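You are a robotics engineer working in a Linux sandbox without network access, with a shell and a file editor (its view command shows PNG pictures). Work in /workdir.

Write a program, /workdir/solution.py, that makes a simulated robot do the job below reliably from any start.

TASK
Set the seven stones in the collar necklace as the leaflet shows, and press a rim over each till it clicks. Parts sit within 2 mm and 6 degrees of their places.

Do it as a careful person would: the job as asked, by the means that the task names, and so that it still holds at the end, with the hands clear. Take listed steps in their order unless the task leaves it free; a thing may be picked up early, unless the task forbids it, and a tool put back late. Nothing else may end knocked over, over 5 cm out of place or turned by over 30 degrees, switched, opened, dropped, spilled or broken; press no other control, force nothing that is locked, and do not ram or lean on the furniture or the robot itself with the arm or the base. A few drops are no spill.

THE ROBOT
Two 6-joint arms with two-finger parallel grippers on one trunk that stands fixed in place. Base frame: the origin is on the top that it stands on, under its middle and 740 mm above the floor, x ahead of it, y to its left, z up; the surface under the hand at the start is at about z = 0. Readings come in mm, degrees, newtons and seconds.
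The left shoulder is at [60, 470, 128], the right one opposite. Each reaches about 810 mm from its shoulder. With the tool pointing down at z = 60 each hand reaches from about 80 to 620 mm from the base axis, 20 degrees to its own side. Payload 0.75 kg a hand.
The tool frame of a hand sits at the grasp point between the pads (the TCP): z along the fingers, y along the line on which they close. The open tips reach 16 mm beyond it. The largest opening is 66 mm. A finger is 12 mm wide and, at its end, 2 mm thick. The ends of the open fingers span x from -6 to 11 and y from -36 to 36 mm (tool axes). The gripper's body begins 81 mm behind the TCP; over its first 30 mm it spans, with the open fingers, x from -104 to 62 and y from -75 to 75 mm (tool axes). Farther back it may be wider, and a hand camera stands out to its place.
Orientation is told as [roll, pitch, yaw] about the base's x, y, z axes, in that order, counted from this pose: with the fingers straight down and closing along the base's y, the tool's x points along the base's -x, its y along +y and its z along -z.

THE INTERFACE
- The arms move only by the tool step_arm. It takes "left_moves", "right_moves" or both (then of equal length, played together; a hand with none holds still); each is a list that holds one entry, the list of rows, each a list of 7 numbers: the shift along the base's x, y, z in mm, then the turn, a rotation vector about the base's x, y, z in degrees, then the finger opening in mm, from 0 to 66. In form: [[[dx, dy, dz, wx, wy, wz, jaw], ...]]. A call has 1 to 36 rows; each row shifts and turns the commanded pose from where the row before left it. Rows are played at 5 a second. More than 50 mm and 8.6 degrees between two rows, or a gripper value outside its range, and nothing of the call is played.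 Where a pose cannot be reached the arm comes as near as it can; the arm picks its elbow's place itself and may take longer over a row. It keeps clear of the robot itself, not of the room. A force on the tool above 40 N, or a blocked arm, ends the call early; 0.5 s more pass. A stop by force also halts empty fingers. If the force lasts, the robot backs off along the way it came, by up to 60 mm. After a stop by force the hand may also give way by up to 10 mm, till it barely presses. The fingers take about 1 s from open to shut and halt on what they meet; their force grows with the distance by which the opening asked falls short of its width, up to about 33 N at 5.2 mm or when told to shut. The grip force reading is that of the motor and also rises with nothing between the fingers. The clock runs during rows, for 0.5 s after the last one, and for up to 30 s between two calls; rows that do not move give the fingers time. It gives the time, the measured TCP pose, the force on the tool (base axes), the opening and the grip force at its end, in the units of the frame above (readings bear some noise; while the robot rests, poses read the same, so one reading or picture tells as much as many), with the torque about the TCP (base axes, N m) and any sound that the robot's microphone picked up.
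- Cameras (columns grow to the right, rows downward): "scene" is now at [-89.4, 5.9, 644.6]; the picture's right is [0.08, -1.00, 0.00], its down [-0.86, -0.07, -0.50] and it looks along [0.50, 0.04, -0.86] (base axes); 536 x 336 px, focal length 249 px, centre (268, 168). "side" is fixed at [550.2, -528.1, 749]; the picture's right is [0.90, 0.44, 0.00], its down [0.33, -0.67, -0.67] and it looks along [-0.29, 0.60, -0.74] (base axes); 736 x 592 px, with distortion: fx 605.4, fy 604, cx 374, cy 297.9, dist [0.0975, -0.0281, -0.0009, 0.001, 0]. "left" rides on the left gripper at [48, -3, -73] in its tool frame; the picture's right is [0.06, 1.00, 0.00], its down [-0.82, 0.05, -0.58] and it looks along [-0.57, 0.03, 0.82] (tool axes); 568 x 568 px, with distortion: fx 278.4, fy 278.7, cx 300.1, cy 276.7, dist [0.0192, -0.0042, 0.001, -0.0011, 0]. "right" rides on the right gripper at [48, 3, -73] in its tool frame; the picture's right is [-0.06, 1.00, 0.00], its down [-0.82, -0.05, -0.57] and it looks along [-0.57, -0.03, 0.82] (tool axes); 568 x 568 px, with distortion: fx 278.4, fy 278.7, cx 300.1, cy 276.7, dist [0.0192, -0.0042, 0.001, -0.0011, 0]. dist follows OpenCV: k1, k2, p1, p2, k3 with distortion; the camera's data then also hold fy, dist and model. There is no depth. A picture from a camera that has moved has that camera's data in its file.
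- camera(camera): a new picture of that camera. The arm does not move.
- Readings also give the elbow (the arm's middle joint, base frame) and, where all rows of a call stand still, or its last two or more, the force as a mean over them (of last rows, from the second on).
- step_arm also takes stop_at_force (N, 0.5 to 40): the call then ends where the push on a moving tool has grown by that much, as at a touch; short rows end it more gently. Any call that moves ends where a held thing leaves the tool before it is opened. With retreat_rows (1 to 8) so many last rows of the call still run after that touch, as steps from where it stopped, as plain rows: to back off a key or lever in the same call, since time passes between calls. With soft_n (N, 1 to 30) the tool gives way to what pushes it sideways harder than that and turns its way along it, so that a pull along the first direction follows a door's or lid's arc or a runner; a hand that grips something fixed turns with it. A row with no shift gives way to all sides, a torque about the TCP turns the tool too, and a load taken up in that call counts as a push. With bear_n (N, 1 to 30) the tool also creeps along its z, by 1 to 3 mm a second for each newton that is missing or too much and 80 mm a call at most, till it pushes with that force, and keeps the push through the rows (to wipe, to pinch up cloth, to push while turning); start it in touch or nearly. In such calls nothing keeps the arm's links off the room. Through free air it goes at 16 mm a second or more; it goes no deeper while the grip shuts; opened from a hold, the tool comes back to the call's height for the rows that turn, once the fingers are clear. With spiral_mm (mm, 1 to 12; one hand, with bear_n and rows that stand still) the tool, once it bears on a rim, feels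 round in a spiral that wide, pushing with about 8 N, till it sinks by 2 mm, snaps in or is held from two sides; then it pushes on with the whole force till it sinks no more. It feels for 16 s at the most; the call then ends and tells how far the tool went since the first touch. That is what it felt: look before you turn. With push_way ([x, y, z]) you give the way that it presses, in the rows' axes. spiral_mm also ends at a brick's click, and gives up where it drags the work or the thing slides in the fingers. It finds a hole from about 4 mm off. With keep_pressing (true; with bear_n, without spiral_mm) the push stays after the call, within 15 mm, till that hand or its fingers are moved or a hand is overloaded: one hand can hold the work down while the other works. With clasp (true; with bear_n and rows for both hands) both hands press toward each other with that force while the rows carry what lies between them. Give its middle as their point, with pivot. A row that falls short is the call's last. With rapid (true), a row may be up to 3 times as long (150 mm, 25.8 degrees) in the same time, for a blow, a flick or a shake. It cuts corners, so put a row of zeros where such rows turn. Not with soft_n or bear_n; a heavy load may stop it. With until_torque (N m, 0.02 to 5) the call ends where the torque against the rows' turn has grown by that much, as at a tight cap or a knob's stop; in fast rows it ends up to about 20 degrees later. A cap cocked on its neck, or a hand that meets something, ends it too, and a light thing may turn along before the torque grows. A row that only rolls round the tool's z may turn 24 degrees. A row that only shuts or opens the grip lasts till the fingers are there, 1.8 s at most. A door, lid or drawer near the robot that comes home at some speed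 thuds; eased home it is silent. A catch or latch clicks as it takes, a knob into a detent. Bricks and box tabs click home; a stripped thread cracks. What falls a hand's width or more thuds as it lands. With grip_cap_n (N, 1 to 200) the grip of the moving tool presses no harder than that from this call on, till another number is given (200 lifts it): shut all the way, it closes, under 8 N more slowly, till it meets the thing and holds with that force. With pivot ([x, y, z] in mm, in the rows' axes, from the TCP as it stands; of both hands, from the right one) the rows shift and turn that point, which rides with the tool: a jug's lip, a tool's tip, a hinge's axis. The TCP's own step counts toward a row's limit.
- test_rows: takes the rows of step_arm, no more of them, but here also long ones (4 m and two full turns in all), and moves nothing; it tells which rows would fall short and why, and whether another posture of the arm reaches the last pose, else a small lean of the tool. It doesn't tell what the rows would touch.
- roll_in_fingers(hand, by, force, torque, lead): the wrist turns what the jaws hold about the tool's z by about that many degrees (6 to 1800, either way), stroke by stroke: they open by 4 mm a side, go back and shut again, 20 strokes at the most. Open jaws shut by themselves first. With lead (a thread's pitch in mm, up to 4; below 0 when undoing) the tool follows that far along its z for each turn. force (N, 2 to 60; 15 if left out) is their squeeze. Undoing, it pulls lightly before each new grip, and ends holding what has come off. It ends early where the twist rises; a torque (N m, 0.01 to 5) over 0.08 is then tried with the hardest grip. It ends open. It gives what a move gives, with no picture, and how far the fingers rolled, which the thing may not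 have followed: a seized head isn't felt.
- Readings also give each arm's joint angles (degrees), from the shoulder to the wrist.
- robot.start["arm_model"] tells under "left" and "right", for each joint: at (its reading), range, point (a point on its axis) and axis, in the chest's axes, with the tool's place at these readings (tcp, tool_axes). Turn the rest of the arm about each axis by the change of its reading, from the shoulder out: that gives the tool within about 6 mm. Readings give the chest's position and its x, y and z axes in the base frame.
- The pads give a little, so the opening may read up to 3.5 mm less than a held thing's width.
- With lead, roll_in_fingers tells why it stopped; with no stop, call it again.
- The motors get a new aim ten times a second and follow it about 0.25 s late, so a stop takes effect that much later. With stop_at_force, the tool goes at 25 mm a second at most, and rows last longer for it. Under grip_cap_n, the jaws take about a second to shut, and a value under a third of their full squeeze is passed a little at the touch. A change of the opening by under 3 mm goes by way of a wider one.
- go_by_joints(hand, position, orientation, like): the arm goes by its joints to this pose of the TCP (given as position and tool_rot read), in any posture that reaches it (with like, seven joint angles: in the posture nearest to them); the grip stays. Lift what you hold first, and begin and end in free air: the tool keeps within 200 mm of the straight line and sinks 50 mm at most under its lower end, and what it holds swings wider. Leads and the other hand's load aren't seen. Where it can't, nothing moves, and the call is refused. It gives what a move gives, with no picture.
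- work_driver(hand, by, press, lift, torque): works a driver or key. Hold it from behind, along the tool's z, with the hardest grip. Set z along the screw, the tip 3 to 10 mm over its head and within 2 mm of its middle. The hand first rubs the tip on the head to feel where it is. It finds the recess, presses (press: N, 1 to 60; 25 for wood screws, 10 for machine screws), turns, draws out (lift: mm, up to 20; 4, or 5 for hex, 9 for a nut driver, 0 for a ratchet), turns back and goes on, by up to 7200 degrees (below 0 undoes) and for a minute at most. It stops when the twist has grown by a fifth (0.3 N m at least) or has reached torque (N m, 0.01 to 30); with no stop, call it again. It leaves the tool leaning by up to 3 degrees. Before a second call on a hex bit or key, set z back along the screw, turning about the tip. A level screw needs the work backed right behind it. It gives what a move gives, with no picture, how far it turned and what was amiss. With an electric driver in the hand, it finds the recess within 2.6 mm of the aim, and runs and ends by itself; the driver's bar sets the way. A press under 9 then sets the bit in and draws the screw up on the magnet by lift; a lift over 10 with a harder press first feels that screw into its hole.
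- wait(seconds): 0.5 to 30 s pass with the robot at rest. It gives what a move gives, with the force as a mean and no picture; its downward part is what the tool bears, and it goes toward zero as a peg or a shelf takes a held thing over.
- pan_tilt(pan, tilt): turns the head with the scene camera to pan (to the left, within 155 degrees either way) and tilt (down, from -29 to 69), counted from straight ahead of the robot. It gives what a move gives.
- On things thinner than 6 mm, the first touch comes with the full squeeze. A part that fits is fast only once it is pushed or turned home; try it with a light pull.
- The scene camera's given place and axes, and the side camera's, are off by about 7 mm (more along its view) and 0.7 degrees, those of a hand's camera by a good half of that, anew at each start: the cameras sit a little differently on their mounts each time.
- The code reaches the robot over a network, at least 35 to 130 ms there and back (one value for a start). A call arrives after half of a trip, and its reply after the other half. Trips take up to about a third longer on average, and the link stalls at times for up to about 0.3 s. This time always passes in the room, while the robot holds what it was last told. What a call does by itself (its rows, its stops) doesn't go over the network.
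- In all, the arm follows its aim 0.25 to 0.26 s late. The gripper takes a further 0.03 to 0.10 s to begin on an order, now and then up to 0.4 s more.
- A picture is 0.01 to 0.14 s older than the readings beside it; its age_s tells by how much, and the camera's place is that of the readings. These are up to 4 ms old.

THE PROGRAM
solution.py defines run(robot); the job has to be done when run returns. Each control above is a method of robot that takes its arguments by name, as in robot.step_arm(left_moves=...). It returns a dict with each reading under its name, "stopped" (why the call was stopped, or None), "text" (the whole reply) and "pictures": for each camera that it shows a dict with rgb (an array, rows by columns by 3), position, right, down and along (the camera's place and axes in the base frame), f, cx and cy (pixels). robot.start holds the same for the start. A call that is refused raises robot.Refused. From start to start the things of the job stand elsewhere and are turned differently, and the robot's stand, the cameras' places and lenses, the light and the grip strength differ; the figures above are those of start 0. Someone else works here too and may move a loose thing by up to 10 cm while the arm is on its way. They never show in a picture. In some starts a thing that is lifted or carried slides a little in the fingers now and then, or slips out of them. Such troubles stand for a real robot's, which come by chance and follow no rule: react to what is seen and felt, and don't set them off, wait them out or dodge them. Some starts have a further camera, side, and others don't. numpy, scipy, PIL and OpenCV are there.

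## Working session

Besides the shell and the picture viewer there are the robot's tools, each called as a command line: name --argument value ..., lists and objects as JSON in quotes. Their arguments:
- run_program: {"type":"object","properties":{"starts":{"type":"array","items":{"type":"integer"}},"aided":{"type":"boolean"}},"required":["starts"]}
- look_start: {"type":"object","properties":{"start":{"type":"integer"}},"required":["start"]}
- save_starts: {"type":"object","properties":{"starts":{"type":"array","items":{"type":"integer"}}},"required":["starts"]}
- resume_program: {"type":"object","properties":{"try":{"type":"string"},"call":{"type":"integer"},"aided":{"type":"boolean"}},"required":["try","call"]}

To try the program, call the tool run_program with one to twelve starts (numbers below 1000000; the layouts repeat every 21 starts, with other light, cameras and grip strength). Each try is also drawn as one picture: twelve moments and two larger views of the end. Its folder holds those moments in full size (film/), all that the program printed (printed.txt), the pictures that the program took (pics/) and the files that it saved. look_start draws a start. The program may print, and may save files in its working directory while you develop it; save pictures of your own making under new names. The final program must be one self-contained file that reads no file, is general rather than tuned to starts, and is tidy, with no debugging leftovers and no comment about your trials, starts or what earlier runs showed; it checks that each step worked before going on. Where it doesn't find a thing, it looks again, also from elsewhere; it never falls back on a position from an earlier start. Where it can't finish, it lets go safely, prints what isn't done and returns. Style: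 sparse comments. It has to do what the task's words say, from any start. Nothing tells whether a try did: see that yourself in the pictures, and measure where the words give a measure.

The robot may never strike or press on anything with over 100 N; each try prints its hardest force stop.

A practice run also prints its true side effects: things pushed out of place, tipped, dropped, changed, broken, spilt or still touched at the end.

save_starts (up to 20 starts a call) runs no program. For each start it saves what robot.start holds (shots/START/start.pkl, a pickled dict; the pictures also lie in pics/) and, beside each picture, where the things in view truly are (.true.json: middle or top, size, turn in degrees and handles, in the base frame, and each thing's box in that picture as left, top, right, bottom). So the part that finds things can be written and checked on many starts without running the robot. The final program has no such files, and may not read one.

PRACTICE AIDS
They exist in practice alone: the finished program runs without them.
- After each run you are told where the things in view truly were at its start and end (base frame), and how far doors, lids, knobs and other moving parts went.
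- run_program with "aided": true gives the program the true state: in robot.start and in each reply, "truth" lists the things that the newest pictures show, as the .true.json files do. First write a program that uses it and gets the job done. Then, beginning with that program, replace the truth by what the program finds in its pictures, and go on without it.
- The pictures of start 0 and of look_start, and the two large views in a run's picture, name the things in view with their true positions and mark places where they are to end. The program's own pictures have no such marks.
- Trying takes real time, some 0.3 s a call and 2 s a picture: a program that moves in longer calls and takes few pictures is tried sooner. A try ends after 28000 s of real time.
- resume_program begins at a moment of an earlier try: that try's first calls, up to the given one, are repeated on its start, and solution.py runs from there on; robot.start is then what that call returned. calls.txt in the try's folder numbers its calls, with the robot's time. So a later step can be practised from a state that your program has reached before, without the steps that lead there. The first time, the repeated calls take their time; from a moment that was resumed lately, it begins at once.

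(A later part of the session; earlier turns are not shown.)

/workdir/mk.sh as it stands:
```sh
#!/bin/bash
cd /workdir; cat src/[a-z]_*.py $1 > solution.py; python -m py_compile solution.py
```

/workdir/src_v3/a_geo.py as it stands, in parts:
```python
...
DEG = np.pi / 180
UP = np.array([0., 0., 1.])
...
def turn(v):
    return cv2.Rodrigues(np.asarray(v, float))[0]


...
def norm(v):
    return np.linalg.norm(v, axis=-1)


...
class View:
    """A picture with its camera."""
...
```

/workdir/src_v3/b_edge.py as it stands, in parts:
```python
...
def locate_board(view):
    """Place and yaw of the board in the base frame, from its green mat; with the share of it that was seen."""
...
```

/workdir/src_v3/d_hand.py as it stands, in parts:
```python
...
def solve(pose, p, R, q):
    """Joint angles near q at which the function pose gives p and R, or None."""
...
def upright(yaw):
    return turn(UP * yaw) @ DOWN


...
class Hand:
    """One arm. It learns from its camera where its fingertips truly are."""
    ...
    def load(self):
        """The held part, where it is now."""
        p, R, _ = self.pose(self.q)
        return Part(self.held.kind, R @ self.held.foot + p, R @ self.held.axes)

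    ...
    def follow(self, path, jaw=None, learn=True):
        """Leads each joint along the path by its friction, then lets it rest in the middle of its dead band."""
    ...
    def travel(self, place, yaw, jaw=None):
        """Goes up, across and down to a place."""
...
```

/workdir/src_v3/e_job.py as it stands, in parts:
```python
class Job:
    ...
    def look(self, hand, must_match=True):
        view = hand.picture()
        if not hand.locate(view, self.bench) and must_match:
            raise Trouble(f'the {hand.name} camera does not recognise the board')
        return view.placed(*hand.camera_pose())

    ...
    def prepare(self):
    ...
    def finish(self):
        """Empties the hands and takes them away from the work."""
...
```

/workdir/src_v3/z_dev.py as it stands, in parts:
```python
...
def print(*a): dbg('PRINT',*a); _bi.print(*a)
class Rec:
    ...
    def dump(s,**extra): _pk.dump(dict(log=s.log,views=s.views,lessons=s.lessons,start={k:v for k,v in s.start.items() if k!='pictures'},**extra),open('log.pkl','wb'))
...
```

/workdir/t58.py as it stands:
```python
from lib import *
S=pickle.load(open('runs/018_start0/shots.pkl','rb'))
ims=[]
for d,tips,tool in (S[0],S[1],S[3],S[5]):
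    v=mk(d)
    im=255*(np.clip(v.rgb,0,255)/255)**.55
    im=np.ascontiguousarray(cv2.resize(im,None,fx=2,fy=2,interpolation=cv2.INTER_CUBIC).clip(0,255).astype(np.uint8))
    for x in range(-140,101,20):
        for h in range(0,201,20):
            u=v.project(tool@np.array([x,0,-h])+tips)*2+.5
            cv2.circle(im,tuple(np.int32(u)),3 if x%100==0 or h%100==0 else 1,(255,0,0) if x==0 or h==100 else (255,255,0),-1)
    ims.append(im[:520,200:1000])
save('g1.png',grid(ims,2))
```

View /workdir/pics/g1.png

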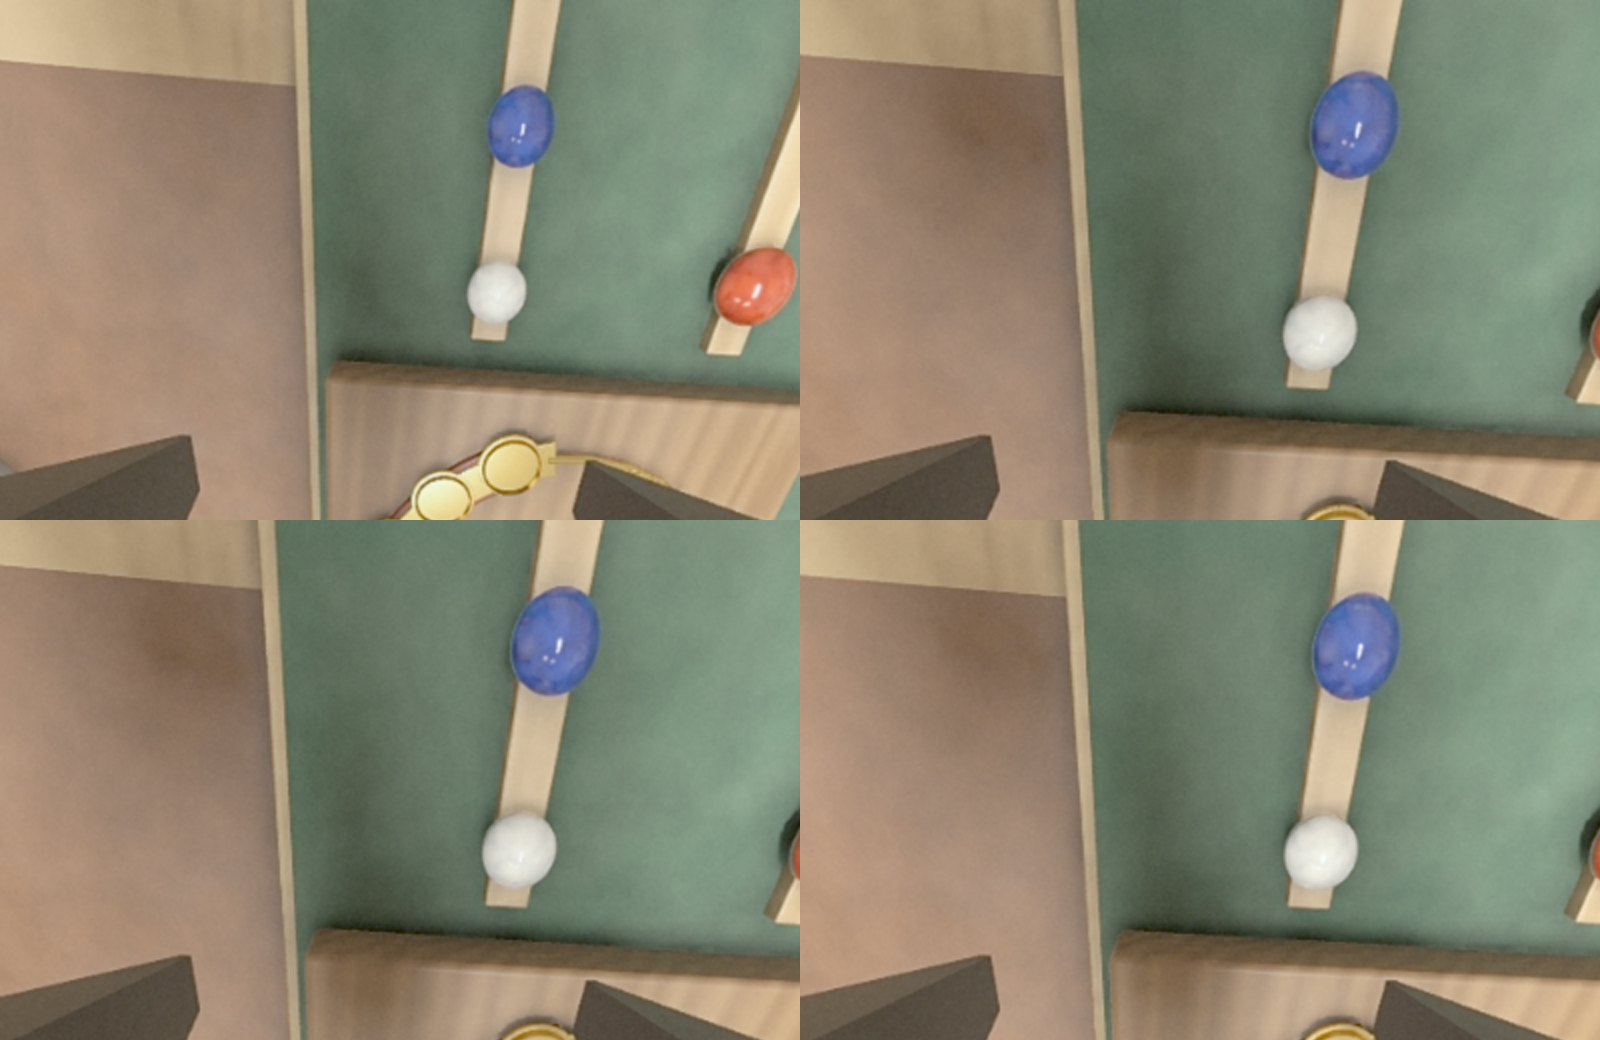

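```bash
cd /workdir; sed -i 's/im\[:520,200:1000\]/im[::-1,::-1][:520,200:1000]/' t58.py; python t58.py
```

```text
(no output)
```

View /workdir/pics/g1.png

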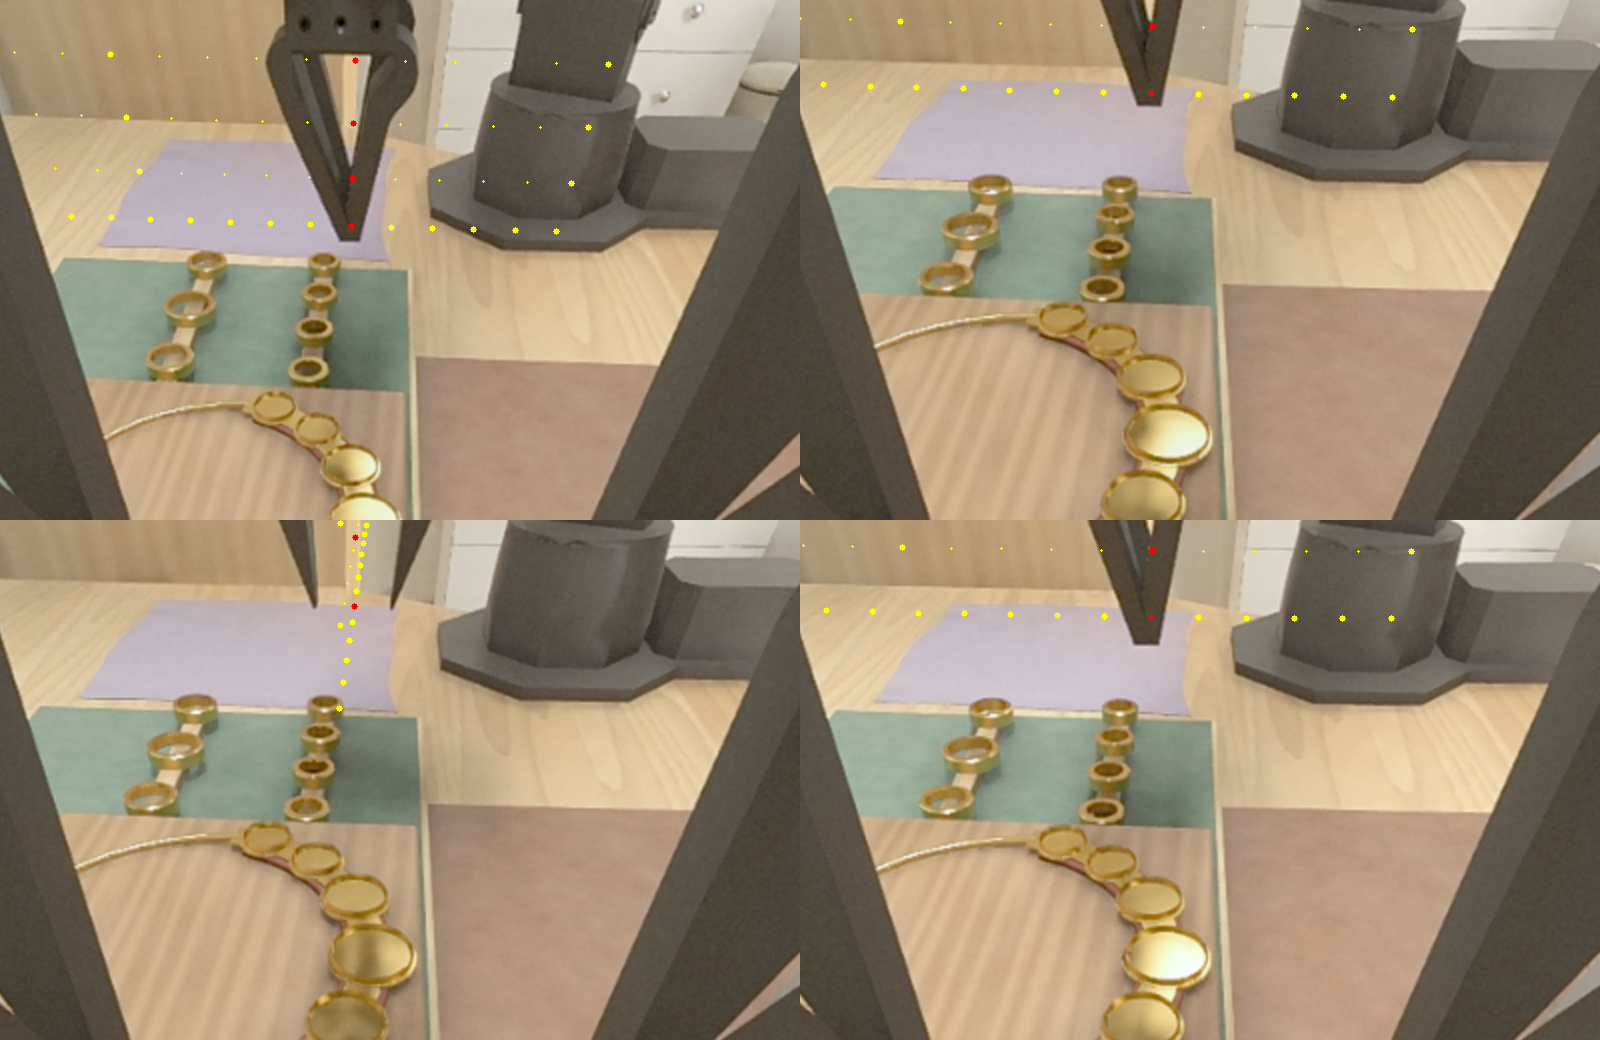

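```bash
cd /workdir; cat > x4.py <<'E'


def _geometry(robot):
    job = Job(robot); _J[0]=job
    job.prepare()
    left, right = job.hands
    shots=[]
    for yaw, jaw in ((0,30),(90,30)):
        right.travel(np.array([-60,-150,66.]), yaw*DEG*-1, jaw=jaw); job.look(right, False)
        for y,z,pitch in ((130,200,0),(130,130,35)):
            left.travel(np.array([-70,y,z*1.]), -90*DEG, jaw=66); job.look(left, False)
            if pitch:
                path=[];q=left.q
                for s in np.linspace(0,1,10)[1:]:
                    q=solve(left.pose,np.array([-70,y-60*s,z*1.]),upright(-90*DEG)@turn([0,-pitch*DEG*s,0]),q); path.append(q)
                q0=left.q; left.follow(path,learn=False)
            v=job.look(left, False)
            shots.append((v.__dict__, right.tips, right.tool))
            if pitch: left.follow(path[::-1]+[q0],learn=False)
    _pk.dump(shots, open('shots.pkl','wb'))
    job.busy=set(job.hands); job.finish()
_run=_geometry
E
./mk.sh x4.py; python - <<'E'
from lib import *
print((upright(0)@turn([0,-.5,0]))[:,2], (upright(0)@turn([0,-.5,0]))[:,0])
E
```

```text
[ 0.48  0.   -0.88] [-0.88  0.   -0.48]
```

run_program --starts '[0]' --aided true

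```text
start 0: the program ran to its end; ended at 94 s after 48 calls; force stops 0; side effects: none; picture: runs/019_start0/film.png
truly, at the start (base frame, mm): turquoise cabochon middle [186.0, 225.0, 14.0], turned -118.0 degrees; carnelian cabochon middle [340.0, 248.0, 22.0], turned 127.0 degrees; carnelian cabochon middle [340.0, 124.0, 22.0], turned 164.0 degrees; moonstone cabochon middle [250.0, 209.0, 22.0], turned -159.0 degrees; moonstone cabochon middle [250.0, 117.0, 22.0], turned -122.0 degrees; lapis cabochon middle [250.0, 163.0, 22.0], turned -85.0 degrees; lapis cabochon middle [250.0, 255.0, 22.0], turned -48.0 degrees; large bezel rim middle [340.0, -226.0, 20.0], turned 90.0 degrees; medium bezel rim middle [340.0, -164.0, 20.0], turned 90.0 degrees; medium bezel rim middle [340.0, -288.0, 20.0], turned 90.0 degrees; small bezel rim middle [250.0, -295.0, 20.0], turned 90.0 degrees; small bezel rim middle [250.0, -249.0, 20.0], turned 90.0 degrees; small bezel rim middle [250.0, -203.0, 20.0], turned 90.0 degrees; small bezel rim middle [250.0, -157.0, 20.0], turned 90.0 degrees; collar setting block middle [285.0, -20.0, 24.0], turned -90.0 degrees; green work board middle [325.0, -20.0, 8.0], turned -90.0 degrees
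truly, at the end (base frame, mm): turquoise cabochon middle [186.0, 225.0, 14.0], turned -118.0 degrees; carnelian cabochon middle [340.0, 248.0, 22.0], turned 127.0 degrees; carnelian cabochon middle [340.0, 124.0, 22.0], turned 164.0 degrees; moonstone cabochon middle [250.0, 209.0, 22.0], turned -159.0 degrees; moonstone cabochon middle [250.0, 117.0, 22.0], turned -122.0 degrees; lapis cabochon middle [250.0, 163.0, 22.0], turned -85.0 degrees; lapis cabochon middle [250.0, 255.0, 22.0], turned -48.0 degrees; large bezel rim middle [340.0, -226.0, 20.0], turned 90.0 degrees; medium bezel rim middle [340.0, -164.0, 20.0], turned 90.0 degrees; medium bezel rim middle [340.0, -288.0, 20.0], turned 90.0 degrees; small bezel rim middle [250.0, -295.0, 20.0], turned 90.0 degrees; small bezel rim middle [250.0, -249.0, 20.0], turned 90.0 degrees; small bezel rim middle [250.0, -203.0, 20.0], turned 90.0 degrees; small bezel rim middle [250.0, -157.0, 20.0], turned 90.0 degrees; purple cloth middle [327.0, -473.0, 0.0], its own corners [[199.0, -343.0, 1.0], [195.0, -592.0, 1.0], [447.0, -599.0, 1.0], [451.0, -350.0, 2.0]], 100% lying open; collar setting block middle [285.0, -20.0, 24.0], turned -90.0 degrees
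END calls 48 pics 22 sim 94 real 134 cpu 12
```

```bash
cd /workdir; sed -i 's/018_start0/019_start0/; s/(S\[0\],S\[1\],S\[3\],S\[5\])/S/; s/\[:520,200:1000\]/[:700,200:1000]/' t58.py; python t58.py
```

```text
(no output)
```

View /workdir/pics/g1.png

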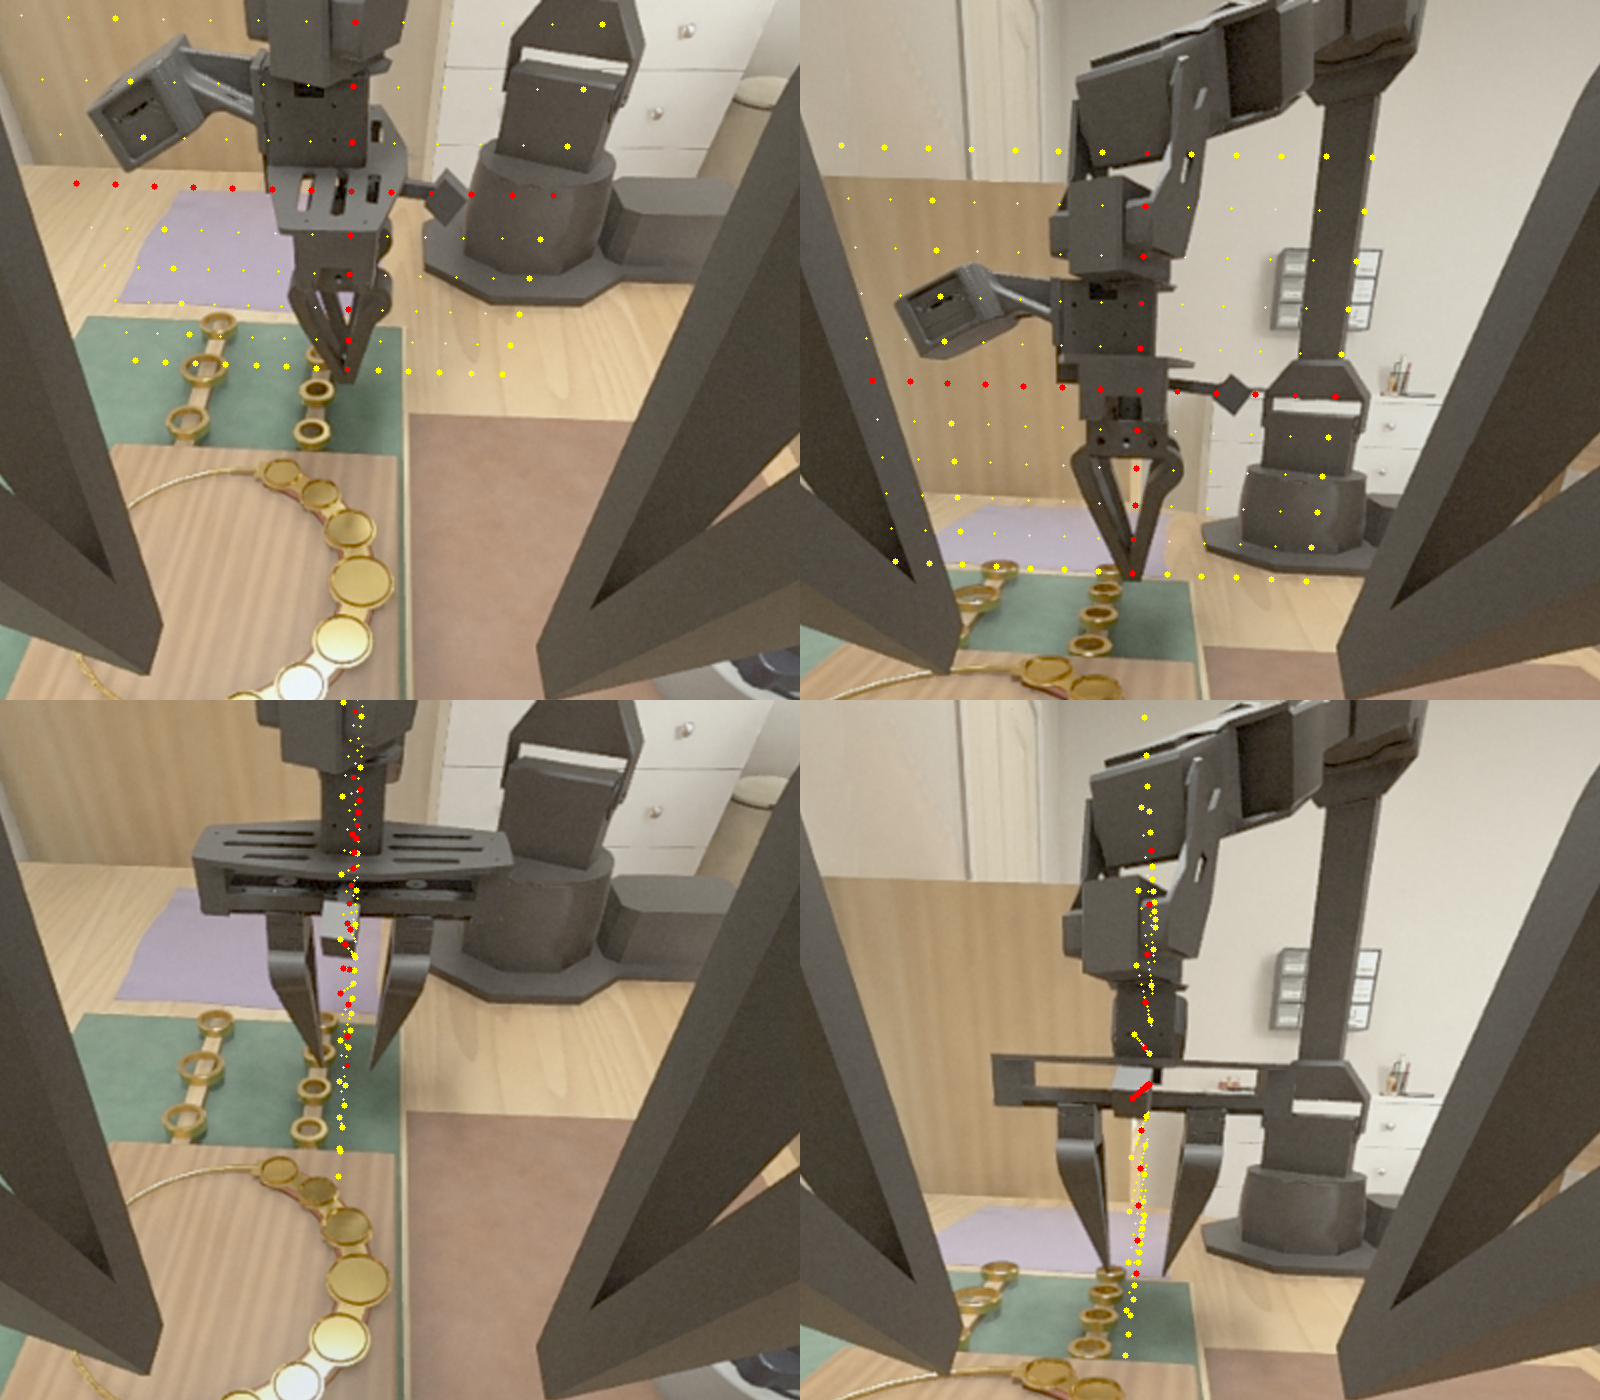

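```bash
cd /workdir; for r in 013_start15 013_start25 014_start39 015_start44 016_start57 016_start59; do echo == $r; grep -B3 -A14 "left the tool" runs/$r/dev.txt | grep -v "survey\|truth unk" | cut -c1-170 | head -16; done; grep -B5 -A5 "left the tool" runs/012_start4/printed.txt | cut -c1-170
```

```text
== 013_start15
  223 look l  tips [-138.18 -101.02   24.61] yaw 15 lean [-0.04  0.15] corr [ 1.43  0.37 -1.75] 94 0.38 blk [ 0.22 -0.61  0.25] op 35.0
    224 move l go d=20.7 miss [ 0.27 -0.24  1.96] F [-2.2, 9.8, -3.0] reach 488 
    225 move l nudge d=3.0 miss [ 0.13 -0.62  1.08] F [-2.7, 9.4, -4.7] reach 488 
   TEXT 226 stopped in row 5 (left hand): the held thing left the tool; the commanded pose is now the measured one
PRINT the left arm was stopped: stopped in row 5 (left hand): the held thing left the tool; the commanded pose is now the measured one
226 t=486 RECOVER left 1 
  release at None tips [-138.82 -102.54    6.78]
    228 move l go d=93.4 miss [ 1.08 -3.18  8.53] F [2.6, -4.5, 0.5] reach 489 
    229 move l go d=31.5 miss [-0.44 -0.81  3.13] F [-2.0, 14.5, -7.6] reach 493 
  230 look l  tips [-138.88 -105.    143.95] yaw 15 lean [ 0.25 -0.24] corr [-0.83 -0.07  0.65] 397 0.87 blk [ 0.02 -0.68  0.13] op 65.5
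230 t=493 PICK left small rim [-138.75 -107.22    0.  ] 
    231 move l go d=117.0 miss [0.27 0.1  3.7 ] F [-0.3, 5.2, -1.8] reach 494 
  232 look l  tips [-137.6  -106.96   29.71] yaw 15 lean [ 0.09 -0.32] corr [ 0.85 -0.01 -1.  ] 167 0.55 blk [ 0.04 -0.81  0.19] op 34.5
    233 move l go d=25.7 miss [-1.04  0.96  2.01] F [-2.0, 9.0, -2.5] reach 495 
    234 move l nudge d=3.3 miss [-0.57 -0.87  1.08] F [1.6, -10.3, 2.2] reach 495 
  hold small rim [-137.88 -107.34    0.  ] tilt 0 offset [-0.68  0.    4.17] op 24.8 truth-model [-0.12 -0.66  0.  ] tilt 0
== 013_start25
  73 look r  tips [-5.   23.82 48.09] yaw 75 lean [-0.35 -0.27] corr [ 0.13 -0.12 -0.1 ] 184 0.83 blk [-0.19 -0.41  0.11] op 33.8
    74 move r go d=12.4 miss [-0.75  0.06  0.85] F [0.0, -2.2, 0.0] reach 544 
    75 move r nudge d=2.0 miss [-0.43 -0.3   0.85] F [-9.3, -14.4, -4.6] reach 544 
   TEXT 76 stopped in row 7 (right hand): the held thing left the tool; the commanded pose is now the measured one
PRINT the right arm was stopped: stopped in row 7 (right hand): the held thing left the tool; the commanded pose is now the measured one
76 t=147 RECOVER right 4 
  release at None tips [-4.17 26.05 44.34]
    78 move r go d=55.6 miss [ 2.47  2.94 14.76] F [-10.6, -19.2, -9.0] reach 546 
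    79 move r go d=25.2 miss [1.56 2.23 0.82] F [10.7, 18.6, 5.3] reach 550 
  80 look r  tips [  0.36  33.04 141.03] yaw 75 lean [0.29 0.62] corr [-0.07  1.37 -0.02] 367 0.72 blk [0.17 0.34 0.07] op 66.0
80 t=154 PICK right carnelian [-4.19 25.72 32.5 ] 
    81 move r go d=82.8 miss [-0.45 -1.26  0.57] F [-0.2, -0.4, -1.2] reach 545 
  82 look r  tips [-4.62 24.96 59.29] yaw 75 lean [ 0.15 -0.02] corr [ 0.05  0.25 -0.15] 178 0.75 blk [0.01 0.04 0.08] op 34.1
    83 move r go d=23.6 miss [ 0.34 -0.66  5.15] F [2.2, 3.2, 0.2] reach 545 
    84 move r nudge d=6.2 miss [1.22 1.07 5.55] F [5.4, 11.3, 3.0] reach 544 
    85 move r nudge d=5.8 miss [0.21 0.28 3.65] F [-2.2, -2.8, -1.5] reach 545 
== 014_start39
    239 move l go d=23.4 miss [-0.5  -0.32  1.18] F [-0.9, 3.9, -1.0] reach 459 
    240 move l nudge d=2.3 miss [-0.4  -1.46 -0.13] F [0.6, -1.6, -1.4] reach 459 
    241 move l nudge d=1.5 miss [-0.35 -0.26  0.42] F [-1.2, 0.9, -2.4] reach 459 
   TEXT 242 stopped in row 6 (left hand): the held thing left the tool; the commanded pose is now the measured one
PRINT the left arm was stopped: stopped in row 6 (left hand): the held thing left the tool; the commanded pose is now the measured one
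242 t=539 RECOVER left 3 
  release at None tips [-74.18   1.15  49.79]
    244 move l go d=50.1 miss [ 0.83 -3.98  8.89] F [1.5, -3.5, -2.5] reach 460 
    245 move l go d=31.1 miss [-0.16 -2.4   1.99] F [0.4, -2.0, 0.2] reach 464 
  246 look l  tips [-73.18  -5.75 142.02] yaw -60 lean [ 0.04 -0.11] corr [-0.03 -0.24 -0.25] 416 0.76 blk [0.73 0.78 0.07] op 65.9
246 t=546 PICK left large rim [-73.96   1.7   40.36] 
    247 move l go d=76.2 miss [-0.41 -0.75  0.22] F [1.8, -5.3, -0.5] reach 459 
  248 look l  tips [-74.59   1.48  66.46] yaw -60 lean [0.06 0.08] corr [0.06 0.01 0.06] 304 0.70 blk [0.75 0.85 0.06] op 45.0
    249 move l go d=23.8 miss [0.79 1.66 1.48] F [1.9, -3.1, -0.1] reach 459 
    250 move l nudge d=3.1 miss [ 0.31 -0.64  1.58] F [1.5, -6.2, 0.0] reach 459 
    251 move l nudge d=1.7 miss [-0.41  0.94  0.71] F [-2.5, 7.3, -3.9] reach 459 
== 015_start44
    102 move r nudge d=2.9 miss [ 0.48 -0.67 -0.01] F [-0.2, -1.3, -1.6] reach 542 
  hold carnelian [-16.19  14.42  32.5 ] tilt 0 offset [0.72 0.   4.39] op 23.3 truth-model [1.19 1.58 0.5 ] tilt 0
103 t=204 INSERT right 4 [-66.26 -36.77  37.8 ]
   TEXT 104 stopped in row 8 (right hand): the held thing left the tool; the commanded pose is now the measured one
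PRINT the carnelian slipped out of the fingers
104 t=206 RECOVER right 4 
  release at None tips [-19.42   9.9   70.17]
    106 move r go d=30.7 miss [2.68 3.56 6.4 ] F [-1.9, -3.9, -2.9] reach 538 
    107 move r go d=33.6 miss [0.51 0.78 4.64] F [-9.7, -16.1, -7.9] reach 542 
  108 look r  tips [-15.27  15.48 144.68] yaw 78 lean [0.01 0.39] corr [0.38 0.14 0.02] 477 0.78 blk [-0.11 -0.26  0.01] op 66.0
108 t=212 PICK right carnelian [-10.66  16.74  32.5 ] 
    109 move r go d=86.6 miss [ 0.86 -0.6  -0.95] F [-5.7, -8.0, -3.3] reach 547 
  110 look r  tips [-9.94 16.2  57.09] yaw 75 lean [ 0.01 -0.13] corr [-0.06  0.18 -0.03] 230 0.76 blk [-0.25 -0.39  0.05] op 34.1
    111 move r go d=22.4 miss [-0.5  -0.76 -1.69] F [-3.1, -5.5, -2.4] reach 546 
    112 move r nudge d=1.5 miss [0.66 0.81 0.22] F [-1.6, -4.9, -1.8] reach 546 
  hold carnelian [-10.81  16.7   32.5 ] tilt 0 offset [0.79 0.   3.24] op 23.3 truth-model [0.81 0.3  0.5 ] tilt 0
== 016_start57
    252 move l go d=41.4 miss [-0.86  0.32 -0.26] F [2.6, -2.8, 1.6] reach 367 
  253 look l  tips [-49.43  61.51  99.87] yaw -137 lean [0.15 0.06] corr [ 0.21 -0.18  0.26] 98 0.76 blk [ 0.08 -0.55  0.05] op 24.7
253 t=553 PUT_DOWN left 
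   TEXT 254 stopped in row 9 (left hand): the held thing left the tool; the commanded pose is now the measured one
PRINT the small rim slipped out of the fingers
254 t=556 RECOVER left 1 
  release at None tips [-63.25  39.89  88.83]
    256 move l go d=11.7 miss [ 0.39  0.58 10.55] F [0.4, -3.1, -0.4] reach 379 
    257 move l go d=29.5 miss [1.58 1.01 3.58] F [-2.6, 7.1, -4.1] reach 379 
  258 look l  tips [-60.71  42.21 143.69] yaw -117 lean [ 0.43 -0.44] corr [ 0.09 -0.07  0.39] 271 0.70 blk [-0.08 -0.24  0.08] op 65.8
    259 move l go d=245.0 miss [ 0.11 -0.41  3.35] F [-2.4, 1.6, -3.1] reach 188 
    260 move r go d=93.2 miss [ 0.9  -0.17 -1.75] F [-0.3, -1.1, -2.9] reach 395 
  261 look r  tips [ -69.24 -199.25  133.89] yaw 0 lean [-0.1  -0.18] corr [-0.52  0.45  0.56] 351 0.87 blk [-0.13 -0.42  0.06] op 66.0
    262 move r go d=95.1 miss [ 0.65 -0.93  0.52] F [-3.6, -4.4, -3.5] reach 319 
== 016_start59
  298 look l  tips [-65.18  -4.29  61.24] yaw -45 lean [ 0.12 -0.12] corr [-0.06 -0.17 -0.31] 296 0.81 blk [-0.05 -0.01 -0.02] op 45.0
    299 move l go d=18.0 miss [-1.05  0.28 -0.01] F [-0.7, -0.2, -1.4] reach 478 
    300 move l nudge d=1.1 miss [-0.95  0.08  0.22] F [-1.3, 3.3, -1.5] reach 478 
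   TEXT 301 stopped in row 5 (left hand): the held thing left the tool; the commanded pose is now the measured one
PRINT the left arm was stopped: stopped in row 5 (left hand): the held thing left the tool; the commanded pose is now the measured one
301 t=828 RECOVER left 3 
  release at None tips [-65.1   -5.81  48.98]
    303 move l go d=51.9 miss [-0.33 -0.62  4.3 ] F [-4.4, 7.6, -6.1] reach 482 
    304 move l go d=35.7 miss [-0.21 -1.11  2.23] F [-2.0, 3.5, -3.0] reach 482 
  305 look l  tips [-64.69  -7.38 142.35] yaw -45 lean [ 0.19 -0.42] corr [-0.1  -0.23  0.  ] 455 0.82 blk [ 0.71  0.93 -0.39] op 66.0
    306 move l go d=294.2 miss [0.34 0.89 3.73] F [-0.4, 2.1, -0.8] reach 228 
    307 move r go d=84.1 miss [-1.62  1.05 -1.48] F [-0.8, -2.5, -4.3] reach 324 
  308 look r  tips [ -71.39 -199.37  173.32] yaw -0 lean [-0.06 -0.11] corr [ 0.08 -0.2  -0.04] 368 0.82 blk [ 0.75  0.87 -0.38] op 66.0
    309 move r go d=85.7 miss [-1.1   0.42 -0.04] F [1.0, -1.6, -2.3] reach 250 
    310 move l go d=86.0 miss [ 0.97 -0.41 -0.62] F [2.5, -2.4, 1.1] reach 295 
215 t=426 INSERT right 1 [-47.36  62.43  37.3 ]
    216 move r d=203.7 miss [0.92 1.78 7.05] F [-9.6, -21.7, -4.8] 
  217 look r  tips [-46.46  63.75  65.51] yaw 43 lean [0.34 0.54] corr [-0.04 -0.09  0.03] 221 0.91 blk [-0.1   0.19  0.06] op 24.8
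  fit check_load small rim shift [-1.13 -0.99  0.  ] share 0.70 truth-model [ 0.5   0.27 -3.51] tilt 1
217 t=431 PUT_DOWN right 
   TEXT 218 stopped in row 9 (right hand): the held thing left the tool; the commanded pose is now the measured one
the right arm was stopped: stopped in row 9 (right hand): the held thing left the tool; the commanded pose is now the measured one
218 t=433 RECOVER right small rim 
  release at None tips [-8.3  29.73 62.82]
    220 move r d=66.0 miss [ 0.03  2.94 14.62] F [-5.8, -11.9, -3.6] 
  221 look r  tips [ -9.23  34.91 144.76] yaw 83 lean [0.98 1.58] corr [-0.06  0.2   0.1 ] 337 0.75 blk [-0.04  0.2   0.06] op 65.6
  survey [('small ', -9, 35, 32, 0), ('small ', -36, -229, 16, 0), ('small ', -35, -275, 16, 0), ('small ', -35, -183, 16, 0)]
```

```bash
cd /workdir; ls shots | wc -l; cat > t59.py <<'E'
from lib import *
def up(yaw,pitch): return upright(yaw)@turn([0,pitch,0])
class Rb: pass
for n in range(20):
    try: s=pickle.load(open(f'shots/{n}/start.pkl','rb'))
    except: continue
    score,origin,yaw=locate_board(View(s['pictures']['scene']))
    r=Rb(); r.start=s; out=f'{n} o {origin[:2]} yaw {yaw/DEG:.0f} pole {(-origin@turn(UP*yaw))[:2].round()}'
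    for name in('left','right'):
        h=Hand(r,name,origin,yaw); sd=h.side
        for az in (15,35):
            P=np.array([-72,87*sd,45.]); q=h.q
            def run(q,p0,y0,t0,p1,y1,t1):
                qs=[]
                for a in np.linspace(0,1,25):
                    q=solve(h.pose,p0+a*(p1-p0),up((y0+a*(y1-y0))*DEG*sd,(t0+a*(t1-t0))*DEG),q); qs.append(q)
                return np.array(qs)
            A=run(q,h.tips,0,0,P,-az,0); B=run(A[-1],P,-az,0,P,-az,-75); C=run(A[-1],P,-az,0,P,-az-180,0); D=run(C[-1],P,-az-180,0,P,-az-180,55)
            pole=-origin@turn(UP*yaw); w=P-214*up(-az*DEG*sd,-75*DEG)[:,2]
            out+=f'\n    {name} {az} set {(B[-1]/DEG).round()} pick {(D[-1]/DEG).round()} J7max {abs(np.r_[B,C,D][:,5]).max()/DEG:.0f} J6min {abs(np.r_[B,D][:,4]).min()/DEG:.0f} pole {norm((w-pole)[:2]):.0f}'
    print(out)
E
timeout 550 python t59.py
```

```text
20
0 o [292. -14.] yaw 2 pole [-292.   22.]
    left 15 set [ 97.  29. 120. -88.  74. 148.] pick [ 92.  20. 118. -72.  58. -50.] J7max 148 J6min 49 pole 121
    left 35 set [  93.   23.  135. -113.   65.  159.] pick [ 88.  13. 131. -94.  42. -46.] J7max 159 J6min 34 pole 191
    right 15 set [ 96.  25. 129. -92.  72. 153.] pick [ 92.  15. 128. -77.  54. -46.] J7max 153 J6min 45 pole 163
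    right 35 set [  91.   19.  143. -120.   65.  165.] pick [  86.    8.  139. -103.   40.  -40.] J7max 165 J6min 29 pole 233
1 o [296. -14.] yaw 2 pole [-296.   22.]
    left 15 set [ 96.  29. 120. -88.  73. 148.] pick [ 92.  20. 118. -72.  57. -50.] J7max 148 J6min 49 pole 121
    left 35 set [  92.   23.  135. -114.   64.  159.] pick [ 87.  13. 131. -95.  42. -46.] J7max 159 J6min 33 pole 192
    right 15 set [ 96.  25. 129. -93.  72. 153.] pick [ 91.  15. 128. -78.  54. -46.] J7max 153 J6min 44 pole 164
    right 35 set [  90.   20.  143. -122.   65.  165.] pick [  85.    8.  139. -104.   39.  -40.] J7max 165 J6min 28 pole 234
2 o [328. -26.] yaw 2 pole [-327.   35.]
    left 15 set [ 91.  30. 117. -92.  71. 146.] pick [ 87.  22. 115. -75.  54. -53.] J7max 146 J6min 48 pole 120
    left 35 set [  86.   24.  132. -120.   61.  158.] pick [ 82.  15. 128. -98.  38. -47.] J7max 158 J6min 31 pole 191
    right 15 set [ 90.  24. 132. -99.  70. 155.] pick [ 85.  13. 130. -83.  50. -46.] J7max 155 J6min 41 pole 184
    right 35 set [  82.   19.  145. -130.   64.  167.] pick [  78.    7.  141. -112.   36.  -37.] J7max 167 J6min 24 pole 255
3 o [288.  90.] yaw -2 pole [-286.  -98.]
    left 15 set [100.  19. 145. -92.  74. 163.] pick [ 93.   5. 144. -81.  54. -38.] J7max 163 J6min 41 pole 238
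    left 35 set [  92.   15.  159. -122.   71.  174.] pick [  85.   -2.  155. -109.   41.  -32.] J7max 174 J6min 26 pole 306
    right 15 set [ 96.  38. 101. -85.  74. 137.] pick [ 93.  30.  99. -67.  61. -60.] J7max 137 J6min 56 pole 45
    right 35 set [  93.   30.  118. -109.   61.  148.] pick [ 89.  23. 114. -85.  43. -57.] J7max 148 J6min 38 pole 117
4 o [332. -26.] yaw 0 pole [-332.   26.]
    left 15 set [ 90.  29. 119. -95.  69. 147.] pick [ 86.  21. 117. -77.  53. -53.] J7max 147 J6min 46 pole 129
    left 35 set [  84.   23.  133. -124.   61.  160.] pick [  80.   14.  129. -102.   36.  -46.] J7max 160 J6min 28 pole 201
    right 15 set [ 90.  24. 131. -97.  70. 154.] pick [ 85.  14. 129. -81.  51. -47.] J7max 154 J6min 42 pole 177
    right 35 set [  83.   19.  144. -128.   64.  166.] pick [  78.    8.  140. -109.   36.  -38.] J7max 166 J6min 25 pole 249
5 o [296.  46.] yaw 0 pole [-296.  -46.]
    left 15 set [ 97.  23. 135. -92.  73. 157.] pick [ 92.  12. 133. -78.  55. -43.] J7max 157 J6min 44 pole 188
    left 35 set [  91.   18.  149. -120.   68.  168.] pick [  86.    5.  145. -104.   41.  -37.] J7max 168 J6min 28 pole 257
    right 15 set [ 95.  32. 114. -89.  72. 144.] pick [ 91.  23. 112. -72.  57. -54.] J7max 144 J6min 50 pole 98
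    right 35 set [  91.   25.  129. -115.   62.  156.] pick [ 87.  16. 125. -94.  40. -49.] J7max 156 J6min 33 pole 169
6 o [336.  30.] yaw 2 pole [-337.  -21.]
    left 15 set [ 90.  25. 130. -96.  71. 154.] pick [ 85.  15. 128. -80.  52. -47.] J7max 154 J6min 43 pole 174
    left 35 set [  83.   19.  144. -126.   64.  166.] pick [  78.    8.  139. -108.   37.  -39.] J7max 166 J6min 26 pole 246
    right 15 set [ 89.  29. 120. -97.  68. 148.] pick [ 84.  21. 117. -79.  51. -53.] J7max 148 J6min 44 pole 136
    right 35 set [  82.   23.  133. -127.   60.  161.] pick [  78.   14.  129. -105.   34.  -45.] J7max 161 J6min 27 pole 208
7 o [340. -18.] yaw -2 pole [-340.    9.]
    left 15 set [ 88.  28. 123. -99.  68. 150.] pick [ 84.  19. 120. -80.  50. -52.] J7max 150 J6min 43 pole 148
    left 35 set [  81.   22.  136. -129.   60.  163.] pick [  77.   13.  131. -108.   34.  -43.] J7max 163 J6min 25 pole 220
    right 15 set [ 89.  26. 128. -96.  70. 152.] pick [ 84.  16. 125. -80.  52. -48.] J7max 152 J6min 43 pole 165
    right 35 set [  82.   20.  141. -126.   63.  164.] pick [  78.   10.  137. -106.   37.  -40.] J7max 164 J6min 27 pole 236
8 o [280.  30.] yaw 2 pole [-281.  -23.]
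    left 15 set [100.  25. 129. -86.  75. 153.] pick [ 95.  15. 128. -73.  58. -45.] J7max 153 J6min 47 pole 163
    left 35 set [  96.   19.  144. -112.   68.  164.] pick [ 91.   7. 141. -96.  44. -40.] J7max 164 J6min 33 pole 232
    right 15 set [ 98.  29. 119. -90.  73. 147.] pick [ 93.  21. 118. -73.  56. -51.] J7max 147 J6min 49 pole 118
    right 35 set [  93.   23.  134. -116.   63.  159.] pick [ 89.  13. 130. -96.  41. -46.] J7max 159 J6min 32 pole 187
9 o [340. -14.] yaw 2 pole [-340.   23.]
    left 15 set [ 89.  29. 120. -95.  70. 148.] pick [ 85.  20. 118. -77.  53. -52.] J7max 148 J6min 46 pole 136
    left 35 set [  83.   23.  134. -123.   61.  160.] pick [  79.   14.  130. -102.   37.  -45.] J7max 160 J6min 29 pole 207
    right 15 set [  88.   25.  130. -101.   68.  154.] pick [ 83.  15. 127. -83.  49. -48.] J7max 154 J6min 41 pole 177
    right 35 set [  80.   20.  142. -132.   62.  166.] pick [  76.    9.  138. -113.   34.  -38.] J7max 166 J6min 24 pole 249
10 o [280.  82.] yaw -2 pole [-278.  -89.]
    left 15 set [101.  19. 143. -91.  74. 162.] pick [ 95.   6. 142. -79.  55. -39.] J7max 162 J6min 42 pole 230
    left 35 set [  95.   15.  157. -120.   71.  173.] pick [  88.   -1.  153. -106.   42.  -33.] J7max 173 J6min 27 pole 297
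    right 15 set [ 97.  37. 103. -85.  75. 138.] pick [ 94.  29. 101. -67.  61. -58.] J7max 138 J6min 56 pole 52
    right 35 set [  94.   29.  119. -108.   62.  149.] pick [ 90.  22. 116. -85.  44. -55.] J7max 149 J6min 38 pole 122
11 o [344. -14.] yaw -2 pole [-344.    5.]
    left 15 set [  87.   27.  123. -100.   67.  150.] pick [ 83.  19. 121. -81.  49. -51.] J7max 150 J6min 42 pole 154
    left 35 set [  80.   22.  137. -130.   60.  163.] pick [  76.   13.  132. -109.   34.  -42.] J7max 163 J6min 25 pole 225
    right 15 set [ 88.  26. 127. -97.  70. 152.] pick [ 84.  17. 124. -80.  52. -49.] J7max 152 J6min 43 pole 163
    right 35 set [  82.   21.  140. -126.   63.  164.] pick [  77.   10.  136. -107.   36.  -41.] J7max 164 J6min 27 pole 234
12 o [288.  30.] yaw -2 pole [-287.  -38.]
    left 15 set [ 98.  24. 133. -92.  73. 155.] pick [ 92.  13. 131. -78.  54. -44.] J7max 155 J6min 44 pole 179
    left 35 set [  92.   18.  147. -120.   67.  166.] pick [  86.    6.  143. -104.   40.  -38.] J7max 166 J6min 29 pole 247
    right 15 set [ 97.  31. 116. -87.  74. 145.] pick [ 93.  22. 115. -71.  59. -52.] J7max 145 J6min 51 pole 104
    right 35 set [  93.   24.  131. -112.   64.  156.] pick [ 89.  15. 128. -92.  43. -48.] J7max 156 J6min 35 pole 174
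13 o [348.  30.] yaw 0 pole [-348.  -30.]
    left 15 set [  87.   24.  132. -100.   69.  155.] pick [ 82.  14. 129. -84.  49. -47.] J7max 155 J6min 40 pole 187
    left 35 set [  79.   19.  144. -132.   63.  167.] pick [  74.    8.  140. -114.   34.  -37.] J7max 167 J6min 23 pole 259
    right 15 set [ 87.  30. 118. -97.  68. 147.] pick [ 83.  22. 116. -78.  51. -54.] J7max 147 J6min 45 pole 134
    right 35 set [  81.   24.  132. -126.   59.  160.] pick [  77.   15.  127. -103.   34.  -46.] J7max 160 J6min 27 pole 205
14 o [276. -26.] yaw -2 pole [-277.   19.]
    left 15 set [ 98.  29. 120. -89.  73. 148.] pick [ 94.  20. 119. -73.  57. -50.] J7max 148 J6min 48 pole 122
    left 35 set [  94.   23.  135. -115.   64.  159.] pick [ 89.  13. 131. -96.  41. -45.] J7max 159 J6min 32 pole 190
    right 15 set [101.  26. 128. -86.  75. 153.] pick [ 96.  15. 127. -72.  58. -45.] J7max 153 J6min 48 pole 159
    right 35 set [  97.   20.  143. -111.   68.  163.] pick [ 91.   8. 140. -95.  44. -41.] J7max 163 J6min 33 pole 227
15 o [304.  90.] yaw -2 pole [-302.  -98.]
    left 15 set [ 96.  19. 146. -96.  73. 164.] pick [ 89.   5. 144. -84.  52. -39.] J7max 164 J6min 39 pole 240
    left 35 set [  87.   15.  158. -128.   71.  175.] pick [  80.   -2.  154. -114.   39.  -31.] J7max 175 J6min 23 pole 309
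    right 15 set [ 94.  37. 101. -87.  73. 137.] pick [ 90.  30.  99. -68.  59. -60.] J7max 137 J6min 55 pole 52
    right 35 set [  90.   30.  118. -111.   60.  149.] pick [ 87.  23. 114. -87.  41. -57.] J7max 149 J6min 37 pole 123
16 o [292. -30.] yaw 2 pole [-291.   38.]
    left 15 set [ 97.  31. 116. -87.  74. 145.] pick [ 92.  22. 115. -71.  58. -52.] J7max 145 J6min 50 pole 105
    left 35 set [  93.   24.  131. -113.   64.  157.] pick [ 88.  15. 128. -92.  42. -48.] J7max 157 J6min 34 pole 175
    right 15 set [ 97.  24. 133. -93.  72. 155.] pick [ 92.  13. 131. -78.  54. -45.] J7max 155 J6min 44 pole 179
    right 35 set [  91.   18.  147. -121.   67.  167.] pick [  85.    6.  143. -105.   40.  -38.] J7max 167 J6min 28 pole 248
17 o [276.  38.] yaw 2 pole [-277.  -31.]
    left 15 set [101.  24. 131. -86.  75. 154.] pick [ 96.  14. 130. -73.  58. -44.] J7max 154 J6min 47 pole 171
    left 35 set [  97.   19.  145. -111.   68.  165.] pick [ 91.   6. 142. -96.  44. -40.] J7max 165 J6min 33 pole 239
    right 15 set [ 98.  30. 117. -89.  73. 146.] pick [ 94.  22. 116. -72.  57. -52.] J7max 146 J6min 49 pole 110
    right 35 set [  94.   24.  132. -115.   63.  157.] pick [ 89.  14. 128. -94.  41. -47.] J7max 157 J6min 33 pole 178
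18 o [280.  22.] yaw -2 pole [-279.  -29.]
    left 15 set [ 99.  24. 131. -90.  73. 154.] pick [ 94.  14. 129. -76.  55. -45.] J7max 154 J6min 45 pole 170
    left 35 set [  94.   19.  145. -118.   67.  165.] pick [  88.    7.  141. -101.   41.  -39.] J7max 165 J6min 30 pole 238
    right 15 set [ 99.  30. 117. -86.  75. 146.] pick [ 94.  21. 116. -70.  59. -51.] J7max 146 J6min 51 pole 111
    right 35 set [  95.   23.  133. -110.   65.  157.] pick [ 90.  14. 129. -91.  43. -47.] J7max 157 J6min 35 pole 180
19 o [340. -22.] yaw -2 pole [-340.   13.]
    left 15 set [ 88.  28. 122. -99.  68. 149.] pick [ 84.  20. 119. -80.  50. -52.] J7max 149 J6min 43 pole 145
    left 35 set [  81.   23.  135. -129.   60.  162.] pick [  77.   13.  130. -107.   34.  -44.] J7max 162 J6min 26 pole 217
    right 15 set [ 89.  25. 128. -96.  70. 153.] pick [ 84.  16. 126. -80.  52. -48.] J7max 153 J6min 43 pole 168
    right 35 set [  82.   20.  142. -126.   64.  165.] pick [  78.    9.  138. -107.   37.  -40.] J7max 165 J6min 26 pole 240
```

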